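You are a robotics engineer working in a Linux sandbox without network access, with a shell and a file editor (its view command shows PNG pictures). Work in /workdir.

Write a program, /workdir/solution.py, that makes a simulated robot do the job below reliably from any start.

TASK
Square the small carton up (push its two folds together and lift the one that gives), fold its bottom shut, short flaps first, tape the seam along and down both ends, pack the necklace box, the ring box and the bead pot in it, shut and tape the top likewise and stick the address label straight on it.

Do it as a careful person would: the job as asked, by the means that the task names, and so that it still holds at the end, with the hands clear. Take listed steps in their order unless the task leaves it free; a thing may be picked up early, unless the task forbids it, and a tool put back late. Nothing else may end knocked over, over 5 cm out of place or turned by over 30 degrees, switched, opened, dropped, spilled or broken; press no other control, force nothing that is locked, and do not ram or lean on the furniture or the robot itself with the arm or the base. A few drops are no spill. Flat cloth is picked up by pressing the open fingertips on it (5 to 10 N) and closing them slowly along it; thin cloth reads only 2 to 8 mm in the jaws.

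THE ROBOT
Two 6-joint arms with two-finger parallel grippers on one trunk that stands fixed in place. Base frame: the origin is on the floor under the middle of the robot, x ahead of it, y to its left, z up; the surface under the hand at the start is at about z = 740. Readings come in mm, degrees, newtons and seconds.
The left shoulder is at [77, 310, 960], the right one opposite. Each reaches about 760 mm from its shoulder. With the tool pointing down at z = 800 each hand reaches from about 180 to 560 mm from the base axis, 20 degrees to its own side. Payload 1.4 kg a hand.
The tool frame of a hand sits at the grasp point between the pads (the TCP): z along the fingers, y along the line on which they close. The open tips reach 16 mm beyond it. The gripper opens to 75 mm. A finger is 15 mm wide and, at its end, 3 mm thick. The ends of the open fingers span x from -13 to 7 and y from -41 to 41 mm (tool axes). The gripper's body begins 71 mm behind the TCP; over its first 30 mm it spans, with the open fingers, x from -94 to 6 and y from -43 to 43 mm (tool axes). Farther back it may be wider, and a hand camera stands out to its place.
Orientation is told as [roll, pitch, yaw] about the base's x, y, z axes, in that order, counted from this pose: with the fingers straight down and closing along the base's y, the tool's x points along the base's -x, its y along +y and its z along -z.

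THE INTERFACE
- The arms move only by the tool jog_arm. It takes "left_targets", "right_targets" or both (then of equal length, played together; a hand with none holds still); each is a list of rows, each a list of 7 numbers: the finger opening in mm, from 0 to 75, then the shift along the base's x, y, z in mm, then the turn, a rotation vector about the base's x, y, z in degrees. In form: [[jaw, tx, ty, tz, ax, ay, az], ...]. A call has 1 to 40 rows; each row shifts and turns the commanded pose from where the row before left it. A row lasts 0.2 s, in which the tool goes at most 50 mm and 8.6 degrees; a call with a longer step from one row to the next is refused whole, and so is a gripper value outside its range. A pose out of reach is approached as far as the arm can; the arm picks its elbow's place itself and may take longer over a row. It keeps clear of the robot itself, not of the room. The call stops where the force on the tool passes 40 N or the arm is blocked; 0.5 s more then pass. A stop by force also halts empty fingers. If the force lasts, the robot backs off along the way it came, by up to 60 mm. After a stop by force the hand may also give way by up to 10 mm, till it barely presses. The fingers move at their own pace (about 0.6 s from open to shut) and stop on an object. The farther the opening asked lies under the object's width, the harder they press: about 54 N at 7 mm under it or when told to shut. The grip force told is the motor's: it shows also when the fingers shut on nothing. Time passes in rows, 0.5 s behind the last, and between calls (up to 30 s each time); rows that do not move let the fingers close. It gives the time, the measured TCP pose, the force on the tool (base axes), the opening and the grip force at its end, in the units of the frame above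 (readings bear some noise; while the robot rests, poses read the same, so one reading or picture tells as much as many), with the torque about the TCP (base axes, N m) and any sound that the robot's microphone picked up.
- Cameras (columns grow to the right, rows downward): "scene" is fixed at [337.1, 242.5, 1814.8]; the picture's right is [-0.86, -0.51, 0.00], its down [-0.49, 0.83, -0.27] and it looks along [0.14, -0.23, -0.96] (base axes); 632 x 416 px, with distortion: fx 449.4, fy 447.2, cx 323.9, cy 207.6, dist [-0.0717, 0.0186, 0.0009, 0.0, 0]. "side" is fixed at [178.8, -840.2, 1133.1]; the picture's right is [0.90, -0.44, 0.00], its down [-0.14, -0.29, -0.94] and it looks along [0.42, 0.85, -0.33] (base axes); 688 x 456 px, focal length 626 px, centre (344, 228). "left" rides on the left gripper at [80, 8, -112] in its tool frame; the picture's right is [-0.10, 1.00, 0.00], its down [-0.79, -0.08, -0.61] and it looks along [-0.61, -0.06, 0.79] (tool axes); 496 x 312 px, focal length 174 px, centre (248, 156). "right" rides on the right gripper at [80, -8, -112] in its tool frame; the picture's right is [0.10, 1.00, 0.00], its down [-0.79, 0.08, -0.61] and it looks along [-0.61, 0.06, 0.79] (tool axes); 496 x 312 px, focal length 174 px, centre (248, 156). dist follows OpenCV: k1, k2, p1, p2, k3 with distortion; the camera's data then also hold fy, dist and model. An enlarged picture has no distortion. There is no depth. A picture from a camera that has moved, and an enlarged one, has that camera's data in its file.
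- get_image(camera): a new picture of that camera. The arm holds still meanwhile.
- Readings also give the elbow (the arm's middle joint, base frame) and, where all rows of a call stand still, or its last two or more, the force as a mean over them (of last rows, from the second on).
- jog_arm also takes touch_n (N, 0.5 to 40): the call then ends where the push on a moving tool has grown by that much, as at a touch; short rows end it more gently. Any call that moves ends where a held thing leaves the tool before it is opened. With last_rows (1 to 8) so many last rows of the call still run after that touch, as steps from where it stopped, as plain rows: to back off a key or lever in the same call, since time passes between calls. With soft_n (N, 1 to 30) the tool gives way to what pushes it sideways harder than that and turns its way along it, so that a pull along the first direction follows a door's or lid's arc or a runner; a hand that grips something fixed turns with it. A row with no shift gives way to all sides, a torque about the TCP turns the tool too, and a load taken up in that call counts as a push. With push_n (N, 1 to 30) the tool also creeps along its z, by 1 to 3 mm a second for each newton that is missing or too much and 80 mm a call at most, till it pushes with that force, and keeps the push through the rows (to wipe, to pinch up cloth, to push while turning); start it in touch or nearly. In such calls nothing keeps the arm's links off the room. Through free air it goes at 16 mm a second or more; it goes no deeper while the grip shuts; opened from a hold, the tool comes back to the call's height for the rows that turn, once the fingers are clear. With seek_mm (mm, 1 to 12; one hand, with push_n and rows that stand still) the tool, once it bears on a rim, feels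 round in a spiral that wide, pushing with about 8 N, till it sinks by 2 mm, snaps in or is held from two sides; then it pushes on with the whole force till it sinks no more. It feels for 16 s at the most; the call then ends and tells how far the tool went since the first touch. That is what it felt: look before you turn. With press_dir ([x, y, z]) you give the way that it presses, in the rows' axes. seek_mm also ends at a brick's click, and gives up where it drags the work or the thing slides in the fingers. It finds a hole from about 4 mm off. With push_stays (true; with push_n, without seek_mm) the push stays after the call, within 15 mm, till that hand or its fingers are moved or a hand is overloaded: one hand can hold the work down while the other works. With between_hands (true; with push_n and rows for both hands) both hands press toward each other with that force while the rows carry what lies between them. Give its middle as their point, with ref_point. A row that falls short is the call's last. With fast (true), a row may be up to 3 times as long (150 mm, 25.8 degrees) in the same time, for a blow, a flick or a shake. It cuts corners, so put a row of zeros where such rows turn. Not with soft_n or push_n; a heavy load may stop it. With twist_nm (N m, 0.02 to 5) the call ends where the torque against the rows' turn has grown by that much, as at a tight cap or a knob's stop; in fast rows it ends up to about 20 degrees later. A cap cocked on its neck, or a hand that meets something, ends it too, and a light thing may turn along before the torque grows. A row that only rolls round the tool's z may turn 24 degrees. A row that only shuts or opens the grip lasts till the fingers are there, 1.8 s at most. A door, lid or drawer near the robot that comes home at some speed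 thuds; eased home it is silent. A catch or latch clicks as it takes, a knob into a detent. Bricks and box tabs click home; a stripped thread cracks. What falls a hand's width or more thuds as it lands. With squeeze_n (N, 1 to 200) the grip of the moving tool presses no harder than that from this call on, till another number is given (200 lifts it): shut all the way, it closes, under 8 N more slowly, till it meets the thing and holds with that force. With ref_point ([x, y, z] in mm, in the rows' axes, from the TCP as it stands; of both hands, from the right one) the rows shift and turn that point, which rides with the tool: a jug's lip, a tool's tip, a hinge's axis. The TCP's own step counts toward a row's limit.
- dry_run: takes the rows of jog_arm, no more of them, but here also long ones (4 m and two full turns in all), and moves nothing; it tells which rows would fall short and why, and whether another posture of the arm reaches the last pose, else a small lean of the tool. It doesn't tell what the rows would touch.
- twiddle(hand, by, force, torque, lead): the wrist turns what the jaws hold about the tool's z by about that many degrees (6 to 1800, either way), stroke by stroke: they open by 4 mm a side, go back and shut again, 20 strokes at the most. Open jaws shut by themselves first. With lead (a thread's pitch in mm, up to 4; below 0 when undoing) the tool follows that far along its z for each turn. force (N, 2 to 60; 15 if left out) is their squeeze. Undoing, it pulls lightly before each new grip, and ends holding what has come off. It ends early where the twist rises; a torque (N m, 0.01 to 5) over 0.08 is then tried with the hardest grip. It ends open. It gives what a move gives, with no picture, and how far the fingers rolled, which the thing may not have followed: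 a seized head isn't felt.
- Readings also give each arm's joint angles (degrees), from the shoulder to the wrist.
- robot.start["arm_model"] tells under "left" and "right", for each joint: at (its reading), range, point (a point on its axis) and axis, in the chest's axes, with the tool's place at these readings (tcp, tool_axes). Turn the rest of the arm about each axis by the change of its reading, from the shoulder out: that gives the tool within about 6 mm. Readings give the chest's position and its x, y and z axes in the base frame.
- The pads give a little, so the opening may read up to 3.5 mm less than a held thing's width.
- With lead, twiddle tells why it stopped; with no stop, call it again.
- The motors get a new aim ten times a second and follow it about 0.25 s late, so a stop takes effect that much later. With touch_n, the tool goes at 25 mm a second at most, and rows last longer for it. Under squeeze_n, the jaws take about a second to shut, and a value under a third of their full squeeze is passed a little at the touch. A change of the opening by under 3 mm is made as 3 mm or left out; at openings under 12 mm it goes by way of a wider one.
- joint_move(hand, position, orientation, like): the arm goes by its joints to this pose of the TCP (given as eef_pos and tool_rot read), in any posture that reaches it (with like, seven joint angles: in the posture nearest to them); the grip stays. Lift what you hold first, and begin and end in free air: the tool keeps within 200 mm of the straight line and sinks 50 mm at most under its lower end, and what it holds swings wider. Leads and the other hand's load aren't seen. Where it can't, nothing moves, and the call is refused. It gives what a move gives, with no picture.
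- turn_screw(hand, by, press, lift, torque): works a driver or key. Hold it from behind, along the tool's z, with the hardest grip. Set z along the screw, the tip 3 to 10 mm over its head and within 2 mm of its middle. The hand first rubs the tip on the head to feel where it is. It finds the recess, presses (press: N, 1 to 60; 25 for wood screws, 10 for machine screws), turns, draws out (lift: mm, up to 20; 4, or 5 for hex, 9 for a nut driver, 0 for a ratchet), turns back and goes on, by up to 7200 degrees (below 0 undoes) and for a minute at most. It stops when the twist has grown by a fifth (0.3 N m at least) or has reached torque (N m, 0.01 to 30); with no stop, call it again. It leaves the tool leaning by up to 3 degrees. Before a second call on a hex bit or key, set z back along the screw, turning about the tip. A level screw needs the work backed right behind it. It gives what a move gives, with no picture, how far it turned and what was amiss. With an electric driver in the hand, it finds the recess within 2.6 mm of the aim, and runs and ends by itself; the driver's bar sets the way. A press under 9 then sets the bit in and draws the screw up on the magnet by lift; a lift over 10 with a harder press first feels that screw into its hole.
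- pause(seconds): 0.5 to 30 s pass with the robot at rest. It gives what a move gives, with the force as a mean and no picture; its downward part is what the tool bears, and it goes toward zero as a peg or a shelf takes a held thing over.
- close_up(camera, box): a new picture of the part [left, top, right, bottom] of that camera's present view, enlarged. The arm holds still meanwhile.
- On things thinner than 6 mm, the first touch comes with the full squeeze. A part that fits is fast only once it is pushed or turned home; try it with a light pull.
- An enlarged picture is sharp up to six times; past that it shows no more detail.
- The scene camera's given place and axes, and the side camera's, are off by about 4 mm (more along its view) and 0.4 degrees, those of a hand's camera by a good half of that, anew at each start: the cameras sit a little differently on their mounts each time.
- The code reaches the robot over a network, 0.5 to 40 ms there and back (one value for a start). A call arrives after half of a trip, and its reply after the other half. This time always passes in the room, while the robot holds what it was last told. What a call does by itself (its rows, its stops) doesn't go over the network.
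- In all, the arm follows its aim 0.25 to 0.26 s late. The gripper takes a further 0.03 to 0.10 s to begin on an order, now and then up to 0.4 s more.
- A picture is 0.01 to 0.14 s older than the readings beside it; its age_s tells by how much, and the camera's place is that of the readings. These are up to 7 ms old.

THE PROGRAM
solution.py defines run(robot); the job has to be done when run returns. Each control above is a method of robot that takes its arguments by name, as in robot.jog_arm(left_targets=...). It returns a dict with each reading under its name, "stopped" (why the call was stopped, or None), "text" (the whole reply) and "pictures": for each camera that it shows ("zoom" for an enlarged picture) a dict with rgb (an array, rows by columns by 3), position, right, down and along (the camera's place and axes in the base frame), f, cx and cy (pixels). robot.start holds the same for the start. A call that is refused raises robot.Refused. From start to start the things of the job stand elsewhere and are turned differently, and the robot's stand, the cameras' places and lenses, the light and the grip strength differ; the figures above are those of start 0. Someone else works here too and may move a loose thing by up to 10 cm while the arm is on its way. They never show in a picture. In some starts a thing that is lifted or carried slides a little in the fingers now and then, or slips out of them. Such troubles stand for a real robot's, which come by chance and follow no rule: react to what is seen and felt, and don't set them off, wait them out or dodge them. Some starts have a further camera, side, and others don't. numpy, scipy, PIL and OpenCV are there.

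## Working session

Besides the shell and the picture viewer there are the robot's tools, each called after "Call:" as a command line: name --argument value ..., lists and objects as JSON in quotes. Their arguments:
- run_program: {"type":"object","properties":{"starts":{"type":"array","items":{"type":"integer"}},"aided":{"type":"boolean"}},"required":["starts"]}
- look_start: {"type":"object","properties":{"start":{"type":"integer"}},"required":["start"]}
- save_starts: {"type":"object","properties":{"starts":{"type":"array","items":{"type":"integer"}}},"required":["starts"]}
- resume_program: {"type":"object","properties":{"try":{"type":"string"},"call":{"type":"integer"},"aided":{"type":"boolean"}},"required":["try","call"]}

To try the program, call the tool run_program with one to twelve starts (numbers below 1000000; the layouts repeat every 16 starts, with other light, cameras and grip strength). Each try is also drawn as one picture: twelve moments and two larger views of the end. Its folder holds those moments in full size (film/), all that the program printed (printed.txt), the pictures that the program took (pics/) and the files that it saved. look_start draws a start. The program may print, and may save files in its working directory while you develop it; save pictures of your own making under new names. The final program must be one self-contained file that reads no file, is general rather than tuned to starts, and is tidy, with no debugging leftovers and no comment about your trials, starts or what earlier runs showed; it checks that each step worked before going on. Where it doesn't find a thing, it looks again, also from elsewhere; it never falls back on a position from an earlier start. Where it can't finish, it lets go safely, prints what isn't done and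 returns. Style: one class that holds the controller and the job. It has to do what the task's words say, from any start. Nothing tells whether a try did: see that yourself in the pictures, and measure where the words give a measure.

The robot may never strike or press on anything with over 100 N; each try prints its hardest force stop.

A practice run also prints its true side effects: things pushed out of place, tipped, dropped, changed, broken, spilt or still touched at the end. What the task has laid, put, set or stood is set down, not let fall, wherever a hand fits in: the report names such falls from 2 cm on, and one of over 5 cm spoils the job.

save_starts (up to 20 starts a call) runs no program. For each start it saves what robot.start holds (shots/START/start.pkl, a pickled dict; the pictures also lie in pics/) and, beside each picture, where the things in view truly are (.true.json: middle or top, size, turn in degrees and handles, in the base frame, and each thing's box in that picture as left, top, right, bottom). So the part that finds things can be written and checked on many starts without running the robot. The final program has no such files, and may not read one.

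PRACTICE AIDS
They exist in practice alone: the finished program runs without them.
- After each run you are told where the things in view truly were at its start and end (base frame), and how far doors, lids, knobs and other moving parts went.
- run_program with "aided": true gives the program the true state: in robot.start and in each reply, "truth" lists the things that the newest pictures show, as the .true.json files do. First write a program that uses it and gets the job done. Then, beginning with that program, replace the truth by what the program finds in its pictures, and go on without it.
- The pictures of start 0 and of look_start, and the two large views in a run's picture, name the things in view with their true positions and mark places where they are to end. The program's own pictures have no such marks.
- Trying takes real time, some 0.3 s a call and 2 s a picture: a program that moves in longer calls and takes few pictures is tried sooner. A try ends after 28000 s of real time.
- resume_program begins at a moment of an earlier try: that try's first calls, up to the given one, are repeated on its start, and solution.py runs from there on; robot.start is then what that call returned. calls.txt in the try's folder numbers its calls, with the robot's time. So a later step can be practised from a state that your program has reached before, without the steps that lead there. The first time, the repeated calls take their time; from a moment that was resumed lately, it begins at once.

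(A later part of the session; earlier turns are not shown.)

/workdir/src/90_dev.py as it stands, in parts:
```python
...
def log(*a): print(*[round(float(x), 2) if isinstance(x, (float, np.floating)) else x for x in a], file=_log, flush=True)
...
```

Call:
run_program --starts '[30,32,35,33,36,40,43,47]' --aided true

```text
start 30: the program ran to its end; ended at 813 s after 294 calls; force stops 0; side effects: none; picture: runs/102_start30/film.png
truly, at the start (base frame, mm): small carton middle [424.0, -192.0, 742.0], turned -79.0 degrees; necklace box middle [420.0, 10.0, 753.0], turned -94.0 degrees; small carton inside top [380.0, -200.0, 813.0], turned -79.0 degrees; ring box middle [277.0, -38.0, 758.0], turned -146.0 degrees; bead pot middle [398.0, 134.0, 767.0], turned 72.0 degrees; address label middle [538.0, 30.0, 815.0], turned -90.0 degrees; small carton front bottom flap middle [339.0, -208.0, 742.0], turned to 0.0 degrees (shut 90.0, open 0.0); small carton left bottom flap middle [337.0, -178.0, 748.0], turned to 0.0 degrees (shut 90.0, open 0.0); small carton back bottom flap middle [365.0, -345.0, 751.0], turned to 0.0 degrees (shut 90.0, open 0.0); small carton right bottom flap middle [375.0, -374.0, 744.0], turned to -0.0 degrees (shut 90.0, open 0.0); small carton left wall middle [418.0, -162.0, 748.0], turned to 2.0 degrees (shut 90.0, open 0.0); small carton back wall middle [450.0, -329.0, 751.0], turned to 178.0 degrees (shut 90.0, open 0.0); small carton right wall middle [456.0, -359.0, 744.0], turned to 2.0 degrees (shut 90.0, open 0.0); small carton left top flap middle [499.0, -147.0, 748.0], turned to 0.0 degrees (shut 90.0, open 0.0); small carton front top flap middle [509.0, -176.0, 742.0], turned to 0.0 degrees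 (shut 90.0, open 0.0); small carton back top flap middle [535.0, -313.0, 751.0], turned to 0.0 degrees (shut 90.0, open 0.0)
truly, at the end (base frame, mm): small carton middle [552.0, -144.0, 885.0], turned -77.0 degrees; necklace box middle [466.0, 184.0, 753.0], turned -49.0 degrees; small carton inside top [595.0, -134.0, 814.0], turned -77.0 degrees; ring box middle [306.0, 105.0, 758.0], turned -101.0 degrees; bead pot middle [398.0, 134.0, 767.0], turned 72.0 degrees; address label middle [538.0, 30.0, 815.0], turned -90.0 degrees; red tape gun middle [448.0, -602.0, 769.0], turned 20.0 degrees; small carton right top flap middle [495.0, -263.0, 814.0], turned to 1.5 degrees (shut 90.0, open 0.0); small carton front top flap middle [468.0, -164.0, 885.0], turned to 0.9 degrees (shut 90.0, open 0.0)
truly, parts that move: small carton front bottom flap turns from 90 (shut) to 0 (open) degrees: 0 at the start, -1 to 90.3 on the way, 90.2 at the end; small carton left bottom flap turns from 90 (shut) to 0 (open) degrees: 0 at the start, 0 to 131.9 on the way, 89.9 at the end; small carton back bottom flap turns from 90 (shut) to 0 (open) degrees: 0 at the start, -16.9 to 90.3 on the way, 90.2 at the end; small carton right bottom flap turns from 90 (shut) to 0 (open) degrees: -0 at the start, -0 to 135 on the way, 89.9 at the end; small carton left wall turns from 90 (shut) to 0 (open) degrees: 2 at the start, 2 to 135 on the way, 88.7 at the end; small carton back wall turns from 90 (shut) to 0 (open) degrees: 178 at the start, 45 to 178 on the way, 91.3 at the end; small carton right wall turns from 90 (shut) to 0 (open) degrees: 2 at the start, 2 to 135 on the way, 88.7 at the end; small carton left top flap turns from 90 (shut) to 0 (open) degrees: 0 at the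 start, -0.2 to 10.7 on the way, 1.5 at the end
Not done: slide the carton to where it can pack the necklace box, and all that follows it.

start 32: the program ran to its end; ended at 548 s after 217 calls; force stops 0; side effects: none; picture: runs/102_start32/film.png
truly, at the start (base frame, mm): small carton middle [552.0, -164.0, 742.0], turned -96.0 degrees; necklace box middle [378.0, 56.0, 753.0], turned 81.0 degrees; small carton inside top [508.0, -159.0, 813.0], turned -96.0 degrees; ring box middle [292.0, 49.0, 758.0], turned 53.0 degrees; bead pot middle [315.0, 266.0, 767.0], turned 86.0 degrees; address label middle [554.0, 98.0, 815.0], turned -69.0 degrees; small carton front bottom flap middle [466.0, -155.0, 742.0], turned to 0.0 degrees (shut 90.0, open 0.0); small carton back bottom flap middle [451.0, -294.0, 751.0], turned to 0.0 degrees (shut 90.0, open 0.0); label feeder middle [589.0, 111.0, 777.0], turned -69.0 degrees; small carton left bottom flap middle [473.0, -125.0, 748.0], turned to 0.0 degrees (shut 90.0, open 0.0); small carton right bottom flap middle [452.0, -324.0, 744.0], turned to -0.0 degrees (shut 90.0, open 0.0); small carton back wall middle [537.0, -303.0, 751.0], turned to 178.0 degrees (shut 90.0, open 0.0); small carton left wall middle [555.0, -134.0, 748.0], turned to 2.0 degrees (shut 90.0, open 0.0); small carton left top flap middle [637.0, -143.0, 748.0], turned to 0.0 degrees (shut 90.0, open 0.0); red tape gun middle [449.0, -513.0, 769.0], turned 5.0 degrees; small carton front top flap middle [638.0, -174.0, 742.0], turned to 0.0 degrees (shut 90.0, open 0.0)
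truly, at the end (base frame, mm): small carton middle [393.0, -216.0, 861.0], turned -52.0 degrees; necklace box middle [392.0, 182.0, 753.0], turned 81.0 degrees; small carton inside top [449.0, -172.0, 906.0], turned -52.0 degrees; ring box middle [294.0, 106.0, 758.0], turned 8.0 degrees; bead pot middle [315.0, 266.0, 767.0], turned 86.0 degrees; address label middle [554.0, 98.0, 815.0], turned -69.0 degrees; red tape gun middle [449.0, -513.0, 769.0], turned 5.0 degrees; small carton front bottom flap middle [410.0, -203.0, 941.0], turned to 37.0 degrees (shut 90.0, open 0.0); small carton right bottom flap middle [491.0, -225.0, 910.0], turned to 86.5 degrees (shut 90.0, open 0.0); small carton front top flap middle [393.0, -216.0, 775.0], turned to 0.9 degrees (shut 90.0, open 0.0); small carton right wall middle [513.0, -254.0, 861.0], turned to 88.7 degrees (shut 90.0, open 0.0)
truly, parts that move: small carton front bottom flap turns from 90 (shut) to 0 (open) degrees: 0 at the start, -0.9 to 83 on the way, 37 at the end; small carton back bottom flap turns from 90 (shut) to 0 (open) degrees: 0 at the start, -18.6 to 83 on the way, 33.6 at the end; small carton left bottom flap turns from 90 (shut) to 0 (open) degrees: 0 at the start, 0 to 131.7 on the way, 86.8 at the end; small carton right bottom flap turns from 90 (shut) to 0 (open) degrees: -0 at the start, -0 to 136.4 on the way, 86.5 at the end; small carton back wall turns from 90 (shut) to 0 (open) degrees: 178 at the start, 45 to 178 on the way, 91.3 at the end; small carton left wall turns from 90 (shut) to 0 (open) degrees: 2 at the start, 2 to 135 on the way, 88.7 at the end; small carton left top flap turns from 90 (shut) to 0 (open) degrees: 0 at the start, 0 to 3.3 on the way, 1.3 at the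 end; small carton front top flap turns from 90 (shut) to 0 (open) degrees: 0 at the start, 0 to 3.5 on the way, 0.9 at the end
trouble: the flap wasn't caught
trouble: the flap wasn't caught
trouble: the flap wasn't caught
Not done: fold the bottom's long flaps, and all that follows it.

start 35: the program ran to its end; ended at 620 s after 212 calls; force stops 0; side effects: none; picture: runs/102_start35/film.png
truly, at the start (base frame, mm): small carton middle [449.0, -176.0, 742.0], turned 13.0 degrees; necklace box middle [453.0, 86.0, 753.0], turned -86.0 degrees; small carton inside top [459.0, -220.0, 813.0], turned 13.0 degrees; ring box middle [375.0, 43.0, 758.0], turned -52.0 degrees; bead pot middle [376.0, 126.0, 767.0], turned 144.0 degrees; address label middle [629.0, 96.0, 815.0], turned -112.0 degrees; small carton left top flap middle [401.0, -103.0, 748.0], turned to 0.0 degrees (shut 90.0, open 0.0); small carton left wall middle [420.0, -183.0, 748.0], turned to 2.0 degrees (shut 90.0, open 0.0); small carton front top flap middle [429.0, -92.0, 742.0], turned to 0.0 degrees (shut 90.0, open 0.0); small carton left bottom flap middle [438.0, -263.0, 748.0], turned to 0.0 degrees (shut 90.0, open 0.0); small carton front bottom flap middle [468.0, -260.0, 742.0], turned to 0.0 degrees (shut 90.0, open 0.0); small carton back top flap middle [566.0, -61.0, 751.0], turned to 0.0 degrees (shut 90.0, open 0.0); label feeder middle [664.0, 82.0, 777.0], turned -112.0 degrees; small carton back wall middle [585.0, -145.0, 751.0], turned to 178.0 degrees (shut 90.0, open 0.0); small carton back bottom flap middle [605.0, -229.0, 751.0], turned to 0.0 degrees (shut 90.0, open 0.0); small carton right bottom flap middle [633.0, -218.0, 744.0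], turned to -0.0 degrees (shut 90.0, open 0.0)
truly, at the end (base frame, mm): small carton middle [397.0, -220.0, 861.0], turned -53.0 degrees; necklace box middle [453.0, 169.0, 753.0], turned -87.0 degrees; small carton inside top [455.0, -178.0, 906.0], turned -53.0 degrees; ring box middle [354.0, 211.0, 758.0], turned -8.0 degrees; bead pot middle [376.0, 126.0, 767.0], turned 144.0 degrees; address label middle [629.0, 96.0, 815.0], turned -112.0 degrees; small carton front bottom flap middle [396.0, -221.0, 948.0], turned to -1.3 degrees (shut 90.0, open 0.0); red tape gun middle [499.0, -513.0, 769.0], turned 5.0 degrees; small carton right bottom flap middle [520.0, -267.0, 944.0], turned to -7.8 degrees (shut 90.0, open 0.0); small carton right wall middle [518.0, -263.0, 861.0], turned to 86.8 degrees (shut 90.0, open 0.0); small carton front top flap middle [397.0, -221.0, 775.0], turned to -0.5 degrees (shut 90.0, open 0.0)
truly, parts that move: small carton left top flap turns from 90 (shut) to 0 (open) degrees: 0 at the start, 0 to 0.4 on the way, 0.3 at the end; small carton left wall turns from 90 (shut) to 0 (open) degrees: 2 at the start, 2 to 135 on the way, 86.8 at the end; small carton front top flap turns from 90 (shut) to 0 (open) degrees: 0 at the start, -10.8 to 1.7 on the way, -0.5 at the end; small carton left bottom flap turns from 90 (shut) to 0 (open) degrees: 0 at the start, 0 to 131.6 on the way, 72.7 at the end; small carton front bottom flap turns from 90 (shut) to 0 (open) degrees: 0 at the start, -2.1 to 0.3 on the way, -1.3 at the end; small carton back top flap turns from 90 (shut) to 0 (open) degrees: 0 at the start, 0 to 11.3 on the way, 0.5 at the end; small carton back wall turns from 90 (shut) to 0 (open) degrees: 178 at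 the start, 45 to 178 on the way, 93.2 at the end; small carton back bottom flap turns from 90 (shut) to 0 (open) degrees: 0 at the start, -24.5 to 0.5 on the way, -9.1 at the end
Not done: fold the bottom's short flaps, and all that follows it.

start 33: the program ran to its end; ended at 540 s after 183 calls; force stops 0; side effects: none; picture: runs/102_start33/film.png
truly, at the start (base frame, mm): small carton middle [483.0, -184.0, 742.0], turned -76.0 degrees; necklace box middle [617.0, 108.0, 753.0], turned 135.0 degrees; small carton inside top [440.0, -195.0, 813.0], turned -76.0 degrees; ring box middle [410.0, -26.0, 758.0], turned -113.0 degrees; bead pot middle [414.0, 57.0, 767.0], turned -9.0 degrees; address label middle [680.0, -91.0, 815.0], turned -58.0 degrees; small carton left bottom flap middle [396.0, -175.0, 748.0], turned to 0.0 degrees (shut 90.0, open 0.0); small carton front bottom flap middle [399.0, -205.0, 742.0], turned to 0.0 degrees (shut 90.0, open 0.0); small carton back bottom flap middle [434.0, -341.0, 751.0], turned to 0.0 degrees (shut 90.0, open 0.0); small carton left wall middle [476.0, -155.0, 748.0], turned to 2.0 degrees (shut 90.0, open 0.0); small carton right bottom flap middle [445.0, -369.0, 744.0], turned to -0.0 degrees (shut 90.0, open 0.0); small carton back wall middle [517.0, -319.0, 751.0], turned to 178.0 degrees (shut 90.0, open 0.0); small carton left top flap middle [556.0, -134.0, 748.0], turned to 0.0 degrees (shut 90.0, open 0.0); small carton front top flap middle [567.0, -163.0, 742.0], turned to 0.0 degrees (shut 90.0, open 0.0); small carton back top flap middle [601.0, -298.0, 751.0], turned to 0.0 degrees (shut 90.0, open 0.0)
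truly, at the end (base frame, mm): small carton middle [411.0, -224.0, 861.0], turned -52.0 degrees; necklace box middle [617.0, 108.0, 753.0], turned 135.0 degrees; small carton inside top [468.0, -180.0, 906.0], turned -52.0 degrees; ring box middle [485.0, 132.0, 758.0], turned -113.0 degrees; bead pot middle [383.0, 132.0, 767.0], turned -8.0 degrees; address label middle [680.0, -91.0, 815.0], turned -58.0 degrees; small carton front bottom flap middle [411.0, -224.0, 948.0], turned to -1.5 degrees (shut 90.0, open 0.0); small carton right bottom flap middle [536.0, -268.0, 943.0], turned to -10.3 degrees (shut 90.0, open 0.0); red tape gun middle [548.0, -613.0, 769.0], turned 5.0 degrees; small carton front top flap middle [411.0, -224.0, 775.0], turned to -0.4 degrees (shut 90.0, open 0.0); small carton right wall middle [533.0, -263.0, 861.0], turned to 86.6 degrees (shut 90.0, open 0.0)
truly, parts that move: small carton left bottom flap turns from 90 (shut) to 0 (open) degrees: 0 at the start, 0 to 121 on the way, 70 at the end; small carton front bottom flap turns from 90 (shut) to 0 (open) degrees: 0 at the start, -2.6 to 1.3 on the way, -1.5 at the end; small carton back bottom flap turns from 90 (shut) to 0 (open) degrees: 0 at the start, -19.2 to 0 on the way, -6.9 at the end; small carton left wall turns from 90 (shut) to 0 (open) degrees: 2 at the start, 2 to 135 on the way, 86.6 at the end; small carton right bottom flap turns from 90 (shut) to 0 (open) degrees: -0 at the start, -25 to 1.4 on the way, -10.3 at the end; small carton back wall turns from 90 (shut) to 0 (open) degrees: 178 at the start, 45 to 178 on the way, 93.4 at the end; small carton left top flap turns from 90 (shut) to 0 (open) degrees: 0 at the start, 0 to 0 on the way, 0 at the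 end; small carton front top flap turns from 90 (shut) to 0 (open) degrees: 0 at the start, -11.7 to 1.9 on the way, -0.4 at the end
Not done: fold the bottom's short flaps, and all that follows it.

start 36: the program ran to its end; ended at 591 s after 205 calls; force stops 0; side effects: none; picture: runs/102_start36/film.png
truly, at the start (base frame, mm): small carton middle [475.0, -249.0, 742.0], turned 0.0 degrees; necklace box middle [431.0, 43.0, 753.0], turned 179.0 degrees; small carton inside top [475.0, -293.0, 813.0], turned 0.0 degrees; ring box middle [463.0, -61.0, 758.0], turned 178.0 degrees; bead pot middle [521.0, 140.0, 767.0], turned 166.0 degrees; address label middle [617.0, 81.0, 815.0], turned -78.0 degrees; small carton left wall middle [445.0, -249.0, 748.0], turned to 2.0 degrees (shut 90.0, open 0.0); small carton left bottom flap middle [444.0, -331.0, 748.0], turned to 0.0 degrees (shut 90.0, open 0.0); small carton left top flap middle [445.0, -166.0, 748.0], turned to 0.0 degrees (shut 90.0, open 0.0); small carton front bottom flap middle [475.0, -335.0, 742.0], turned to 0.0 degrees (shut 90.0, open 0.0); small carton front top flap middle [475.0, -162.0, 742.0], turned to 0.0 degrees (shut 90.0, open 0.0); small carton back wall middle [615.0, -249.0, 751.0], turned to 178.0 degrees (shut 90.0, open 0.0); red tape gun middle [499.0, -513.0, 769.0], turned 5.0 degrees; small carton back bottom flap middle [614.0, -335.0, 751.0], turned to 0.0 degrees (shut 90.0, open 0.0); small carton back top flap middle [615.0, -163.0, 751.0], turned to 0.0 degrees (shut 90.0, open 0.0); small carton right bottom flap middle [645.0, -331.0, 744.0], turned to -0.0 degrees (shut 90.0, open 0.0)
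truly, at the end (base frame, mm): small carton middle [411.0, -219.0, 861.0], turned -50.0 degrees; necklace box middle [383.0, 219.0, 753.0], turned 179.0 degrees; small carton inside top [467.0, -173.0, 906.0], turned -50.0 degrees; ring box middle [363.0, 131.0, 758.0], turned 179.0 degrees; bead pot middle [521.0, 140.0, 767.0], turned 166.0 degrees; address label middle [617.0, 81.0, 815.0], turned -78.0 degrees; small carton front bottom flap middle [411.0, -219.0, 948.0], turned to -1.5 degrees (shut 90.0, open 0.0); red tape gun middle [499.0, -513.0, 769.0], turned 5.0 degrees; small carton right bottom flap middle [536.0, -256.0, 944.0], turned to -4.7 degrees (shut 90.0, open 0.0); small carton front top flap middle [411.0, -219.0, 775.0], turned to -1.1 degrees (shut 90.0, open 0.0); small carton right wall middle [534.0, -254.0, 861.0], turned to 86.7 degrees (shut 90.0, open 0.0)
truly, parts that move: small carton left wall turns from 90 (shut) to 0 (open) degrees: 2 at the start, 2 to 135 on the way, 86.7 at the end; small carton left bottom flap turns from 90 (shut) to 0 (open) degrees: 0 at the start, 0 to 133.7 on the way, 72.3 at the end; small carton left top flap turns from 90 (shut) to 0 (open) degrees: 0 at the start, 0 to 0.4 on the way, 0.3 at the end; small carton front bottom flap turns from 90 (shut) to 0 (open) degrees: 0 at the start, -2.1 to 0.4 on the way, -1.5 at the end; small carton front top flap turns from 90 (shut) to 0 (open) degrees: 0 at the start, -10.3 to 1.8 on the way, -1.1 at the end; small carton back wall turns from 90 (shut) to 0 (open) degrees: 178 at the start, 45 to 178 on the way, 93.3 at the end; small carton back bottom flap turns from 90 (shut) to 0 (open) degrees: 0 at the start, -20.7 to 0 on the way, -7.7 at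 the end; small carton back top flap turns from 90 (shut) to 0 (open) degrees: 0 at the start, 0 to 11.1 on the way, 0.7 at the end
Not done: fold the bottom's short flaps, and all that follows it.

start 40: the program ran to its end; ended at 1028 s after 414 calls; force stops 0; side effects: none; picture: runs/102_start40/film.png
truly, at the start (base frame, mm): necklace box middle [443.0, 192.0, 753.0], turned -17.0 degrees; small carton inside top [430.0, -180.0, 813.0], turned -90.0 degrees; ring box middle [603.0, -40.0, 758.0], turned 40.0 degrees; bead pot middle [419.0, 3.0, 767.0], turned -1.0 degrees; address label middle [588.0, 80.0, 815.0], turned -90.0 degrees; small carton back bottom flap middle [389.0, -320.0, 751.0], turned to 0.0 degrees (shut 90.0, open 0.0); small carton front bottom flap middle [389.0, -180.0, 742.0], turned to 0.0 degrees (shut 90.0, open 0.0); small carton right bottom flap middle [392.0, -350.0, 744.0], turned to -0.0 degrees (shut 90.0, open 0.0); small carton left bottom flap middle [393.0, -150.0, 748.0], turned to 0.0 degrees (shut 90.0, open 0.0); small carton back wall middle [475.0, -320.0, 751.0], turned to 178.0 degrees (shut 90.0, open 0.0); small carton right wall middle [475.0, -350.0, 744.0], turned to 2.0 degrees (shut 90.0, open 0.0); small carton left wall middle [475.0, -150.0, 748.0], turned to 2.0 degrees (shut 90.0, open 0.0); small carton back top flap middle [561.0, -320.0, 751.0], turned to 0.0 degrees (shut 90.0, open 0.0); small carton front top flap middle [561.0, -180.0, 742.0], turned to 0.0 degrees (shut 90.0, open 0.0); small carton left top flap middle [557.0, -150.0, 748.0], turned to 0.0 degrees (shut 90.0, open 0.0); red tape gun middle [498.0, -563.0, 769.0], turned 5.0 degrees
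truly, at the end (base frame, mm): small carton middle [513.0, -139.0, 792.0], turned -53.0 degrees; necklace box middle [477.0, -150.0, 760.0], turned -51.0 degrees; small carton inside top [455.0, -182.0, 748.0], turned -53.0 degrees; ring box middle [462.0, -226.0, 765.0], turned 127.0 degrees; bead pot middle [427.0, -185.0, 773.0], turned 45.0 degrees; address label middle [588.0, 80.0, 815.0], turned -90.0 degrees; red tape gun middle [500.0, -545.0, 769.0], turned 31.0 degrees; small carton back top flap middle [398.0, -225.0, 879.0], turned to -0.8 degrees (shut 90.0, open 0.0); small carton back wall middle [398.0, -225.0, 792.0], turned to 90.2 degrees (shut 90.0, open 0.0); small carton right top flap middle [495.0, -235.0, 843.0], turned to 84.3 degrees (shut 90.0, open 0.0)
truly, parts that move: small carton back bottom flap turns from 90 (shut) to 0 (open) degrees: 0 at the start, -18.2 to 90.3 on the way, 90.1 at the end; small carton front bottom flap turns from 90 (shut) to 0 (open) degrees: 0 at the start, 0 to 90.3 on the way, 90.1 at the end; small carton right bottom flap turns from 90 (shut) to 0 (open) degrees: -0 at the start, -0 to 145.5 on the way, 89.7 at the end; small carton left bottom flap turns from 90 (shut) to 0 (open) degrees: 0 at the start, 0 to 132.9 on the way, 89.7 at the end; small carton back wall turns from 90 (shut) to 0 (open) degrees: 178 at the start, 45 to 178 on the way, 90.2 at the end; small carton right wall turns from 90 (shut) to 0 (open) degrees: 2 at the start, 2 to 135 on the way, 89.8 at the end; small carton left wall turns from 90 (shut) to 0 (open) degrees: 2 at the start, 2 to 135 on the way, 89.8 at the end; small carton back top flap turns from 90 (shut) to 0 (open) degrees: 0 at the start, -0.8 to 1.2 on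 the way, -0.8 at the end
trouble: an arm was stopped (out of reach)
trouble: the flap wasn't caught
trouble: the flap wasn't caught
trouble: the flap wasn't caught
Not done: fold the top's long flaps, and all that follows it.

start 43: the program ran to its end; ended at 596 s after 212 calls; force stops 0; side effects: none; picture: runs/102_start43/film.png
truly, at the start (base frame, mm): necklace box middle [412.0, 84.0, 753.0], turned 177.0 degrees; small carton inside top [379.0, -292.0, 813.0], turned -63.0 degrees; ring box middle [364.0, -50.0, 758.0], turned 149.0 degrees; bead pot middle [404.0, 209.0, 767.0], turned 14.0 degrees; address label middle [556.0, 36.0, 815.0], turned -127.0 degrees; small carton left bottom flap middle [332.0, -282.0, 748.0], turned to 0.0 degrees (shut 90.0, open 0.0); small carton left wall middle [405.0, -245.0, 748.0], turned to 2.0 degrees (shut 90.0, open 0.0); small carton front bottom flap middle [342.0, -310.0, 742.0], turned to 0.0 degrees (shut 90.0, open 0.0); small carton left top flap middle [479.0, -208.0, 748.0], turned to 0.0 degrees (shut 90.0, open 0.0); small carton front top flap middle [496.0, -233.0, 742.0], turned to 0.0 degrees (shut 90.0, open 0.0); small carton back bottom flap middle [405.0, -435.0, 751.0], turned to 0.0 degrees (shut 90.0, open 0.0); small carton back wall middle [482.0, -396.0, 751.0], turned to 178.0 degrees (shut 90.0, open 0.0); small carton right bottom flap middle [422.0, -460.0, 744.0], turned to -0.0 degrees (shut 90.0, open 0.0); small carton back top flap middle [559.0, -358.0, 751.0], turned to 0.0 degrees (shut 90.0, open 0.0); label feeder middle [587.0, 13.0, 777.0], turned -127.0 degrees
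truly, at the end (base frame, mm): small carton middle [401.0, -208.0, 861.0], turned -50.0 degrees; necklace box middle [379.0, 291.0, 753.0], turned 177.0 degrees; small carton inside top [456.0, -162.0, 906.0], turned -50.0 degrees; ring box middle [499.0, 171.0, 758.0], turned 149.0 degrees; bead pot middle [404.0, 209.0, 767.0], turned 14.0 degrees; address label middle [556.0, 36.0, 815.0], turned -127.0 degrees; small carton front bottom flap middle [400.0, -209.0, 948.0], turned to -1.8 degrees (shut 90.0, open 0.0); red tape gun middle [498.0, -563.0, 769.0], turned 5.0 degrees; small carton right bottom flap middle [525.0, -245.0, 944.0], turned to -4.3 degrees (shut 90.0, open 0.0); small carton front top flap middle [401.0, -208.0, 775.0], turned to -0.7 degrees (shut 90.0, open 0.0); small carton right wall middle [524.0, -243.0, 861.0], turned to 86.9 degrees (shut 90.0, open 0.0)
truly, parts that move: small carton left bottom flap turns from 90 (shut) to 0 (open) degrees: 0 at the start, 0 to 132.2 on the way, 76.9 at the end; small carton left wall turns from 90 (shut) to 0 (open) degrees: 2 at the start, 2 to 135 on the way, 86.9 at the end; small carton front bottom flap turns from 90 (shut) to 0 (open) degrees: 0 at the start, -2.1 to 2.5 on the way, -1.8 at the end; small carton left top flap turns from 90 (shut) to 0 (open) degrees: 0 at the start, -2 to 7.6 on the way, -1.3 at the end; small carton front top flap turns from 90 (shut) to 0 (open) degrees: 0 at the start, -12 to 1.7 on the way, -0.7 at the end; small carton back bottom flap turns from 90 (shut) to 0 (open) degrees: 0 at the start, -31.3 to 0 on the way, -11.3 at the end; small carton back wall turns from 90 (shut) to 0 (open) degrees: 178 at the start, 45 to 178 on the way, 93.1 at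 the end; small carton right bottom flap turns from 90 (shut) to 0 (open) degrees: -0 at the start, -19.3 to 12.6 on the way, -4.3 at the end
Not done: fold the bottom's short flaps, and all that follows it.

start 47: the program ran to its end; ended at 348 s after 152 calls; force stops 0; side effects: none; picture: runs/102_start47/film.png
truly, at the start (base frame, mm): small carton middle [413.0, -93.0, 742.0], turned -92.0 degrees; necklace box middle [471.0, 102.0, 753.0], turned -90.0 degrees; small carton inside top [369.0, -91.0, 813.0], turned -92.0 degrees; ring box middle [585.0, 39.0, 758.0], turned 108.0 degrees; bead pot middle [316.0, 65.0, 767.0], turned 53.0 degrees; address label middle [586.0, 186.0, 815.0], turned -79.0 degrees; small carton left bottom flap middle [332.0, -60.0, 748.0], turned to 0.0 degrees (shut 90.0, open 0.0); small carton front bottom flap middle [327.0, -90.0, 742.0], turned to 0.0 degrees (shut 90.0, open 0.0); small carton back bottom flap middle [322.0, -229.0, 751.0], turned to 0.0 degrees (shut 90.0, open 0.0); small carton right bottom flap middle [325.0, -260.0, 744.0], turned to -0.0 degrees (shut 90.0, open 0.0); small carton left wall middle [414.0, -62.0, 748.0], turned to 2.0 degrees (shut 90.0, open 0.0); small carton back wall middle [409.0, -232.0, 751.0], turned to 178.0 degrees (shut 90.0, open 0.0); small carton right wall middle [408.0, -263.0, 744.0], turned to 2.0 degrees (shut 90.0, open 0.0); small carton left top flap middle [497.0, -65.0, 748.0], turned to 0.0 degrees (shut 90.0, open 0.0); small carton front top flap middle [500.0, -96.0, 742.0], turned to 0.0 degrees (shut 90.0, open 0.0); small carton back top flap middle [495.0, -235.0, 751.0], turned to 0.0 degrees (shut 90.0, open 0.0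)
truly, at the end (base frame, mm): small carton middle [413.0, -231.0, 861.0], turned -53.0 degrees; necklace box middle [464.0, 180.0, 753.0], turned -90.0 degrees; small carton inside top [471.0, -188.0, 906.0], turned -53.0 degrees; ring box middle [365.0, 122.0, 758.0], turned 108.0 degrees; bead pot middle [315.0, 65.0, 767.0], turned 53.0 degrees; address label middle [586.0, 186.0, 815.0], turned -79.0 degrees; small carton front bottom flap middle [413.0, -231.0, 948.0], turned to -0.7 degrees (shut 90.0, open 0.0); red tape gun middle [499.0, -463.0, 769.0], turned 5.0 degrees; small carton right bottom flap middle [530.0, -268.0, 943.0], turned to 10.4 degrees (shut 90.0, open 0.0); small carton front top flap middle [414.0, -231.0, 775.0], turned to 0.9 degrees (shut 90.0, open 0.0); small carton right wall middle [534.0, -273.0, 861.0], turned to 87.0 degrees (shut 90.0, open 0.0); small carton left bottom flap middle [431.0, -138.0, 919.0], turned to 73.0 degrees (shut 90.0, open 0.0)
truly, parts that move: small carton left bottom flap turns from 90 (shut) to 0 (open) degrees: 0 at the start, 0 to 133.8 on the way, 73 at the end; small carton front bottom flap turns from 90 (shut) to 0 (open) degrees: 0 at the start, -1.5 to 0.2 on the way, -0.7 at the end; small carton back bottom flap turns from 90 (shut) to 0 (open) degrees: 0 at the start, -20.4 to 0 on the way, -4.7 at the end; small carton right bottom flap turns from 90 (shut) to 0 (open) degrees: -0 at the start, -0 to 10.4 on the way, 10.4 at the end; small carton left wall turns from 90 (shut) to 0 (open) degrees: 2 at the start, 2 to 135 on the way, 87 at the end; small carton back wall turns from 90 (shut) to 0 (open) degrees: 178 at the start, 45 to 178 on the way, 93 at the end; small carton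 right wall turns from 90 (shut) to 0 (open) degrees: 2 at the start, 2 to 135 on the way, 87 at the end; small carton left top flap turns from 90 (shut) to 0 (open) degrees: 0 at the start, 0 to 0 on the way, 0 at the end
Not done: stand the carton with its bottom up, and all that follows it.
```

```bash
cd /workdir; cat > lg.sh <<'E'
#!/bin/bash
# lg.sh run [exclude-regex]
cd /workdir; for r in runs/$1_start*; do echo "== $r"; grep -v 't#' $r/log.txt | grep -vE "^confirm [0-9]{1,2}$|heard: rip$|${2:-^zzz}" | awk '/IK#/{if(!(($1) in s)){s[$1]=1;print};next}{print}' | cut -c1-190; done
E
chmod +x lg.sh; ./lg.sh 102 '^STEP' | wc
```

```text
    229    4084   20191
```

```bash
cd /workdir; ./lg.sh 102 '^STEP|other' | cut -c1-150
```

```text
== runs/102_start30
dragged [ 418.  -198.2  -79.5] [ 430. -180.  -80.] [ 425.4 -190.7  -79.1]
flat 337.99
span 23 322.38
   m#97 0.01 [ 437 -192  -66   90    8    2    1    6    0    0] [ 435.4 -193.5  -66. ] wall 79.1 bot 0 0 1 0 top 0 0 0 0
   m#109 0.16 [ 468 -172  -54    0  -23   -2    3    0   -1    0] [ 466.2 -159.9  -62. ] wall 68.0 bot 0 0 1 -3 top 0 0 1 0
   m#119 0.10 [ 464 -169  -50    0   -1   76   77    0   -2    0] [ 461.9 -170.2  -50. ] wall 89.5 bot 73 73 -1 -5 top 0 0 1 0
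   m#141 0.05 [ 461 -169  -50    0   -2   85   89   44   38    0] [ 460.7 -169.8  -50.6] wall 88.6 bot 87 87 41 37 top 0 0 0 1
   m#152 0.06 [ 442 -106  -36    0   -2   86   90   43   37    0]  wall 88.6 bot 87 87 41 37 top 0 0 0 1
   !#193 heard: rip, rip
   !#207 heard: snap
   m#219 0.02 [ 443 -108  -37    0   -2   90   90   90   90    0]  wall 88.8 bot 90 90 90 90 top 0 0 1 1
tape [30 26 24 22 22 20 21 20 19 19 20 21 21 22 24 25 24 28 28 29 30 33 32 34 36]
tape [88 84 87 84 83 84 83 82 84 83 81 81 83 80 54  0 -1  0  0 24 23]
tape [32 32 29 30 29 27 30 30 31 28 27 31 25  7  1  1  0  2  2  1  1]
   m#227 0.03 [ 443 -107  -37    0   -1   90   90   90   90    0]  wall 88.8 bot 90 90 90 90 top 0 0 1 1
   m#238 0.03 [ 428 -192  -54    0   -3   90   90   90   90    0] [ 426.9 -192.6  -54.7] wall 88.8 bot 90 90 90 90 top 0 0 1 1
   m#249 0.05 [ 481 -163  -51    0   -2   -9    5  -28  -17   90]  wall 88.8 bot 90 90 90 90 top 0 0 1 3
confirm 283
   m#260 0.03 [ 512 -170  -60    0   -2  -20   -2   -7  -17   90]  wall 88.8 bot 90 90 90 90 top 1 1 1 1
   m#271 0.03 [ 485 -178  -56    0    0  -12   11   -7  -14   90]  wall 88.8 bot 90 90 90 90 top 1 1 1 1
   m#282 0.02 [ 494 -172  -67    0    0   -9   12   -6  -14   90]  wall 88.7 bot 90 90 90 90 top 1 2 1 1
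   m#293 0.03 [ 504 -165  -77    0    0   -5   10   -8  -12   90]  wall 88.7 bot 90 90 90 90 top 2 2 1 1
END cpu 171.41
== runs/102_start32
dragged [ 564.4 -170.3  -96.2] [ 460. -140.  -84.] [ 476.3 -142.9  -84.4]
dragged [ 476.3 -142.9  -84.4] [ 460. -140.  -84.] [ 472.2 -142.4  -84.6]
flat 338.23
span 23 323.18
   m#106 0.02 [ 472 -150  -80   90    7    0    1    4    2    0] [ 471.6 -149.6  -78.3] wall 80.9 bot 0 0 0 0 top 1 0 0 -1
   m#117 0.07 [ 474 -175  -53    0  -20    2    3    0   -3    0] [ 473.3 -162.8  -60.7] wall 69.2 bot 0 0 0 -4 top 1 0 2 -1
   m#127 0.05 [ 467 -171  -49    0    1   72   73   -1   -6    0] [ 468.2 -171.4  -48.5] wall 89.7 bot 73 74 -1 -7 top 1 0 1 0
   m#149 0.05 [ 469 -170  -49    0   -1   86   91   17   38    0] [ 470.4 -170.5  -49.6] wall 88.9 bot 87 86 41 37 top 1 0 0 1
TROUBLE #155 the flap wasn't caught ['fold_long:1211']
   m#164 0.06 [ 463 -177  -50    0   -1   85   95   15   36    0] [ 464.1 -177.5  -49.7] wall 88.9 bot 87 87 37 37 top 1 0 2 1
TROUBLE #170 the flap wasn't caught ['fold_long:1211']
   m#179 0.05 [ 442 -196  -50    0   -1   89   96   19   33    0] [ 444.  -196.3  -50.5] wall 89.1 bot 86 86 37 34 top 1 0 2 1
   m#190 0.05 [ 456 -178  -54    0   -1   89   98   16   37    0] [ 456.4 -178.8  -54.1] wall 89.1 bot 86 86 37 34 top 1 0 1 1
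TROUBLE #196 the flap wasn't caught ['fold_long:1211']
   m#205 0.04 [ 432 -196  -54    0   -2   91   98   19   34    0] [ 433.4 -196.9  -55. ] wall 88.7 bot 87 87 37 34 top 1 0 2 0
   m#216 0.04 [ 462 -178  -52    0   -1   90   98   16   36    0] [ 463.  -178.8  -52.9] wall 88.7 bot 87 86 37 34 top 1 0 1 0
END cpu 82.37
== runs/102_start33
flat 336.52
span 23 323.49
   m#87 0.01 [ 483 -178  -64   90    7    4    1    8    2    0] [ 481.3 -178.4  -62.8] wall 79.8 bot 0 0 1 0 top 0 None 0 0
   m#98 0.05 [ 466 -176  -53    0  -19   -2    2    3   -6    0] [ 466.1 -164.5  -59.5] wall 71.0 bot 0 0 1 -4 top 0 0 2 0
   m#108 0.06 [ 430 -147  -48    0   -3   46    5    3   -8    0] [ 430.2 -142.1  -48.8] wall 87.2 bot 70 1 0 -7 top 0 0 -1 1
   m#119 0.05 [ 463 -180  -51    0   -3   51    4    3   -8    0] [ 463.  -176.4  -51.2] wall 87.2 bot 70 1 0 -7 top 0 0 -1 1
   m#129 0.06 [ 426 -121  -53    0   -3   54   -2    1   -5    0] [ 426.1 -117.4  -52.9] wall 86.6 bot 67 -4 -1 -7 top 0 0 -1 0
   m#140 0.06 [ 466 -179  -53    0   -2   53   -1    1   -5    0] [ 465.4 -175.2  -53.9] wall 86.6 bot 67 -4 -1 -7 top 0 0 0 0
   m#150 0.07 [ 426 -119  -53    0   -1   55   -5    0   -6    0] [ 426.2 -115.9  -53.5] wall 86.6 bot 73 -8 -2 -7 top 0 0 -1 0
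   m#161 0.06 [ 466 -179  -52    0   -2   53   -5    0   -7    0] [ 465.2 -175.3  -51.9] wall 86.6 bot 73 -8 -2 -7 top 0 0 0 0
   m#171 0.06 [ 427 -119  -51    0   -3   53   -8    0   -5    0] [ 427.2 -115.4  -52. ] wall 86.8 bot 76 -10 -2 -7 top 0 0 -1 0
   m#182 0.06 [ 466 -179  -53    0   -2   51   -7    0   -6    0] [ 464.8 -176.3  -52.9] wall 86.6 bot 70 -10 -2 -7 top 0 0 0 0
END cpu 116.68
== runs/102_start35
dragged [ 454.  -171.5   13. ] [ 460. -140.  -84.] [ 466.1 -167.7  -15.6]
dragged [ 466.1 -167.7  -15.6] [ 460. -140.  -84.] [ 478.2 -151.9  -48.1]
dragged [ 478.2 -151.9  -48.1] [ 460. -140.  -84.] [ 466.1 -143.   -78.2]
flat 337.94
span 23 322.32
   m#116 0.01 [ 464 -145  -75   90    8    2    3    4    0    0] [ 461.6 -146.   -73.7] wall 80.3 bot 0 0 0 0 top 0 0 0 0
   m#127 0.15 [ 467 -165  -53    0  -26    1    2   -3   -3    0] [ 467.  -151.9  -62.7] wall 63.8 bot 0 0 0 -6 top 0 0 0 0
   m#137 0.21 [ 422 -138  -44    0   -4   71   54   -2   -7    0] [ 419.6 -137.7  -44.7] wall 86.7 bot 72 6 -2 -9 top 0 0 0 1
   m#148 0.09 [ 463 -177  -53    0   -4   68   26   -4   -6    0] [ 460.1 -175.7  -54. ] wall 86.8 bot 72 6 -2 -9 top 0 0 0 1
   m#158 0.10 [ 427 -122  -52    0   -3   71   15   -4   -7    0] [ 424.3 -119.2  -52.6] wall 87.0 bot 79 -2 -2 -9 top 0 0 -1 0
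   m#169 0.14 [ 466 -177  -54    0   -4   66   15   -4   -6    0] [ 462.7 -174.7  -54.9] wall 86.7 bot 72 -2 -2 -9 top 0 0 0 0
   m#179 0.13 [ 427 -122  -52    0   -2   67   16   -3   -7    0] [ 423.9 -117.8  -53. ] wall 86.9 bot 78 -5 -2 -9 top 0 0 -1 0
   m#190 0.16 [ 463 -178  -55    0   -3   68   16   -4   -6    0] [ 460.3 -175.7  -55.9] wall 86.9 bot 78 -5 -2 -9 top 0 0 -1 0
   m#200 0.15 [ 424 -123  -52    0   -2   66   16   -3   -7    0] [ 420.  -118.3  -53.5] wall 87.0 bot 77 -8 -1 -9 top 0 0 -1 0
   m#211 0.18 [ 465 -177  -53    0   -3   65   16   -3   -6    0] [ 461.9 -174.6  -54.9] wall 86.8 bot 73 -8 -1 -9 top 0 0 0 0
END cpu 114.59
== runs/102_start36
dragged [ 470.5 -250.1   -0.4] [ 460. -140.  -84.] [ 474.7 -156.5  -43.3]
dragged [ 474.7 -156.5  -43.3] [ 460. -140.  -84.] [ 468.2 -144.6  -80.7]
flat 335.84
span 23 322.27
   m#108 0.01 [ 467 -146  -78   90    7    6    2    7    0    0] [ 464.3 -146.8  -76.3] wall 80.1 bot 0 0 0 0 top 0 0 0 0
moved ring box [361.  132.   -0.2] 0.13
   m#120 0.07 [ 470 -174  -53    0  -23   -3    3    0   -1    0] [ 468.7 -160.   -61.2] wall 66.4 bot 0 0 0 -5 top 0 0 2 0
   m#130 0.07 [ 428 -148  -47    0   -2   47   11    0   -5    0] [ 426.5 -144.4  -47.2] wall 86.8 bot 72 8 -2 -8 top 0 0 -1 1
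   m#141 0.07 [ 465 -180  -51    0   -2   49   11    0   -3    0] [ 463.8 -176.6  -51.3] wall 86.8 bot 72 8 -2 -8 top 0 0 0 1
   m#151 0.08 [ 431 -125  -51    0   -2   49    1    0   -3    0] [ 429.9 -122.1  -50.9] wall 86.9 bot 78 -2 -2 -8 top 0 0 -1 0
   m#162 0.08 [ 468 -178  -52    0   -2   47    1   -1   -1    0] [ 465.8 -175.3  -53.1] wall 86.9 bot 78 -2 -2 -8 top 0 0 -1 0
   m#172 0.07 [ 426 -127  -50    0   -2   50    0    0   -3    0] [ 425.5 -123.6  -50.5] wall 86.9 bot 76 -3 -2 -8 top 0 0 -1 1
   m#183 0.07 [ 466 -180  -52    0   -2   48    0   -1   -1    0] [ 464.4 -176.6  -52.3] wall 86.9 bot 76 -3 -2 -8 top 0 0 -1 1
   m#193 0.08 [ 422 -129  -50    0   -2   51   -1    0   -3    0] [ 421.4 -126.2  -49.9] wall 87.0 bot 72 -5 -2 -8 top 0 0 -1 1
   m#204 0.07 [ 465 -179  -51    0   -2   50   -2    0    0    0] [ 463.8 -175.6  -51.3] wall 86.7 bot 72 -5 -2 -8 top 0 0 -1 1
END cpu 110.74
== runs/102_start40
flat 337.23
span 23 321.82
   m#96 0.01 [ 491 -185  -71   90    7    4    2    3    0    0] [ 491.  -186.7  -70.7] wall 80.3 bot 0 0 1 0 top 0 None 0 0
   m#107 0.06 [ 469 -174  -54    0  -22   -3    3    1   -1    0] [ 468.6 -159.4  -61.2] wall 67.5 bot 0 0 1 -4 top 0 0 2 0
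   m#117 0.06 [ 466 -170  -53    0    1   68   72    2   -1    0] [ 466.  -169.   -52.5] wall 89.4 bot 73 78 1 -4 top 0 0 1 0
   m#139 0.06 [ 467 -167  -53    0    1   82   85   40   40    0] [ 467.5 -166.7  -53.2] wall 89.3 bot 86 86 41 37 top 0 0 0 1
   m#150 0.05 [ 443 -106  -38    0    2   77   85   40   40    0]  wall 89.3 bot 86 86 40 37 top 0 0 0 1
   !#187 heard: rip, rip
   !#189 heard: rip, rip
   !#198 heard: snap
   m#210 0.02 [ 442 -108  -38    0    2   90   90   95   88    0]  wall 89.8 bot 90 90 90 90 top 0 0 1 0
tape [27 26 26 28 30 31 32 34 36 37 39 41 42 43 44 46 48 49 51 51 53 53 53 54 58]
tape [95 87 86 88 82 84 83 88 81 84 84 79 76 80 55  2 -1 -2 -2 27 27]
tape [33 34 31 33 32 31 30 28 32 31 33 31 33 24  5 -1  2  2  2  0  2]
   m#218 0.02 [ 442 -108  -38    0    2   90   90   95   87    0]  wall 89.8 bot 90 90 90 90 top 0 0 1 0
moved tape gun [ 497.5 -545.3   31.1] 0.11
   m#229 0.02 [ 429 -191  -56    0    1   90   90  100   88    0] [ 429.4 -190.9  -55.3] wall 89.8 bot 90 90 90 90 top 0 0 1 0
   m#240 0.02 [ 482 -156  -49   90   -2   91   90   90   91    0]  wall 89.8 bot 90 90 90 90 top -1 1 1 1
   m#252 0.03 [ 468 -172  -54    0    1    2    3    2    6   90] [ 467.3 -171.7  -53.3] wall 89.8 bot 90 90 90 90 top -1 1 -4 1
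inside necklace box [-10.5  30.9   0.5] 0.17
   m#286 0.07 [ 470 -173  -53    0    1    4    4    2    8   90] [ 469.8 -172.2  -52.8] wall 89.8 bot 90 90 90 90 top -1 1 -4 1
inside ring box [ 40.4 -28.2   1.3] 0.18
   m#321 0.08 [ 465 -177  -53    0    1    4    3    2   11   90] [ 464.7 -175.9  -52.6] wall 89.8 bot 90 90 90 90 top -1 1 -6 0
inside bead pot [-12.4 -31.2 -38.8] 0.06
   m#340 0.08 [ 462 -180  -54    0    1    4    4    0   13   90] [ 461.7 -180.3  -54. ] wall 89.8 bot 90 90 90 90 top -1 1 -6 0
   m#350 0.09 [ 461 -180  -55    0    0   72   72    0   -4   90] [ 461.6 -180.3  -54.2] wall 89.8 bot 90 90 90 90 top 73 73 -6 0
   IK#360 left [417.5 -96.3 851. ] [ 61.2  55.8 121.4 -87.9 115.2 -82.2] 0.1
   !#360 left hand out of reach, approached as far as the arm can: row 7 (row 7: the arm would meet the robot's body; short by 4.0 mm and 5.0 degrees)
TROUBLE #360 an arm was stopped (out of reach) ['fold_long:1216', 'go:487', 'move:1740', 'move:484', 'play:510']
   IK#361 left [417.5 -96.3 851. ] [ 61.2  55.8 121.4 -87.9 115.2 -82.2] 0.1
   m#368 0.11 [ 459 -182  -54    0   -1   72   72    1   -1   90] [ 459.2 -181.3  -53.1] wall 89.8 bot 90 90 90 90 top 85 84 33 0
confirm 360
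TROUBLE #374 the flap wasn't caught ['fold_long:1211']
   m#383 0.11 [ 459 -182  -54    0   -1   72   72    0   -1   90] [ 459.3 -181.6  -53.3] wall 89.8 bot 90 90 90 90 top 85 84 33 0
confirm 360
TROUBLE #389 the flap wasn't caught ['fold_long:1211']
   m#398 0.11 [ 459 -182  -54    0    0   72   72    0   -3   90] [ 459.3 -181.6  -53.3] wall 89.8 bot 90 90 90 90 top 85 84 32 0
confirm 355
TROUBLE #404 the flap wasn't caught ['fold_long:1211']
   m#413 0.10 [ 459 -182  -54    0    0   72   72    0   -1   90] [ 459.1 -181.6  -53.4] wall 89.8 bot 90 90 90 90 top 85 84 32 -1
END cpu 175.69
== runs/102_start43
dragged [ 422.3 -284.3  -63. ] [ 450. -190.  -80.] [ 447.7 -213.6  -79.4]
dragged [ 447.7 -213.6  -79.4] [ 450. -190.  -80.] [ 449.6 -204.8  -79.6]
flat 336.41
span 23 322.76
   m#105 0.01 [ 454 -210  -75   90    7    2    0    6    1    0] [ 451.4 -211.9  -75.2] wall 80.8 bot 0 0 1 0 top 1 0 0 -1
   m#116 0.03 [ 485 -162  -51    0  -26    0   -2   -1   -7    0]  wall 62.7 bot 0 0 1 -9 top -1 0 1 -1
   m#127 0.05 [ 476 -165  -53    0  -22    0    2   -1   -5    0] [ 476.9 -154.9  -61.2] wall 67.8 bot 0 0 1 -7 top -1 0 2 -1
   m#137 0.10 [ 430 -138  -45    0   -3   72   56   -2  -10    0] [ 431.3 -138.7  -46. ] wall 87.1 bot 72 8 -1 -11 top -1 0 0 1
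   m#148 0.04 [ 460 -175  -51    0   -3   72   29   -2  -10    0] [ 461.2 -176.7  -52.3] wall 86.8 bot 72 8 -1 -11 top -1 0 0 1
   m#158 0.06 [ 424 -119  -51    0   -4   71   16   -2  -10    0] [ 424.1 -117.1  -51.9] wall 87.0 bot 79 -1 -2 -11 top -1 0 -1 0
confirm 162
   m#169 0.06 [ 466 -177  -52    0   -5   69   16   -3  -10    0] [ 464.3 -175.1  -53.7] wall 87.0 bot 78 -1 -2 -11 top -1 0 -1 0
   m#179 0.07 [ 429 -118  -53    0   -4   72   16   -2   -9    0] [ 427.5 -116.   -53.5] wall 87.1 bot 83 -3 -2 -11 top -1 0 -1 0
confirm 241
   m#190 0.07 [ 465 -177  -52    0   -6   66   14   -2  -11    0] [ 463.4 -173.9  -53.4] wall 86.8 bot 73 -3 -2 -11 top -1 0 -1 0
   m#200 0.08 [ 420 -120  -49    0   -4   72   18   -2  -10    0] [ 419.8 -117.6  -50.2] wall 86.9 bot 77 -4 -2 -11 top -1 0 -1 0
confirm 284
   m#211 0.09 [ 463 -178  -50    0   -6   67   18   -2  -11    0] [ 461.5 -175.6  -51.1] wall 86.9 bot 77 -4 -2 -11 top -1 0 -1 0
END cpu 109.06
== runs/102_start47
dragged [411.9 -95.5 -92. ] [ 460. -130.  -88.] [ 462.1 -130.2  -86.7]
flat 336.49
span 23 320.26
   m#97 0.02 [ 461 -132  -81   90    6    9    3    5    0    0] [ 459.2 -132.7  -79.9] wall 80.4 bot 0 0 0 0 top 0 None 0 0
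   m#108 0.05 [ 471 -177  -55    0  -21   -1    5    2   -4    0] [ 470.9 -161.8  -61.5] wall 66.7 bot 0 0 0 -5 top 0 0 2 0
   m#118 0.04 [ 432 -147  -47    0   -1   38   14    3   -9    0] [ 432.6 -142.3  -47.5] wall 87.0 bot 73 10 -1 -8 top 0 0 -1 1
   m#129 0.03 [ 473 -195  -54    0    0   39   12    2   -5    0] [ 472.2 -191.5  -54.2] wall 87.0 bot 73 10 -1 -5 top 0 0 1 1
   m#140 0.03 [ 474 -198  -54    0    0   40   13    2   -5    0] [ 473.7 -194.5  -54.2] wall 87.0 bot 73 10 -1 -5 top 0 0 1 1
   m#151 0.04 [ 472 -197  -54    0   -1   37   13    2   -5    0] [ 470.8 -192.5  -54.1] wall 87.0 bot 73 10 -1 -5 top 0 0 1 1
END cpu 59.47
```

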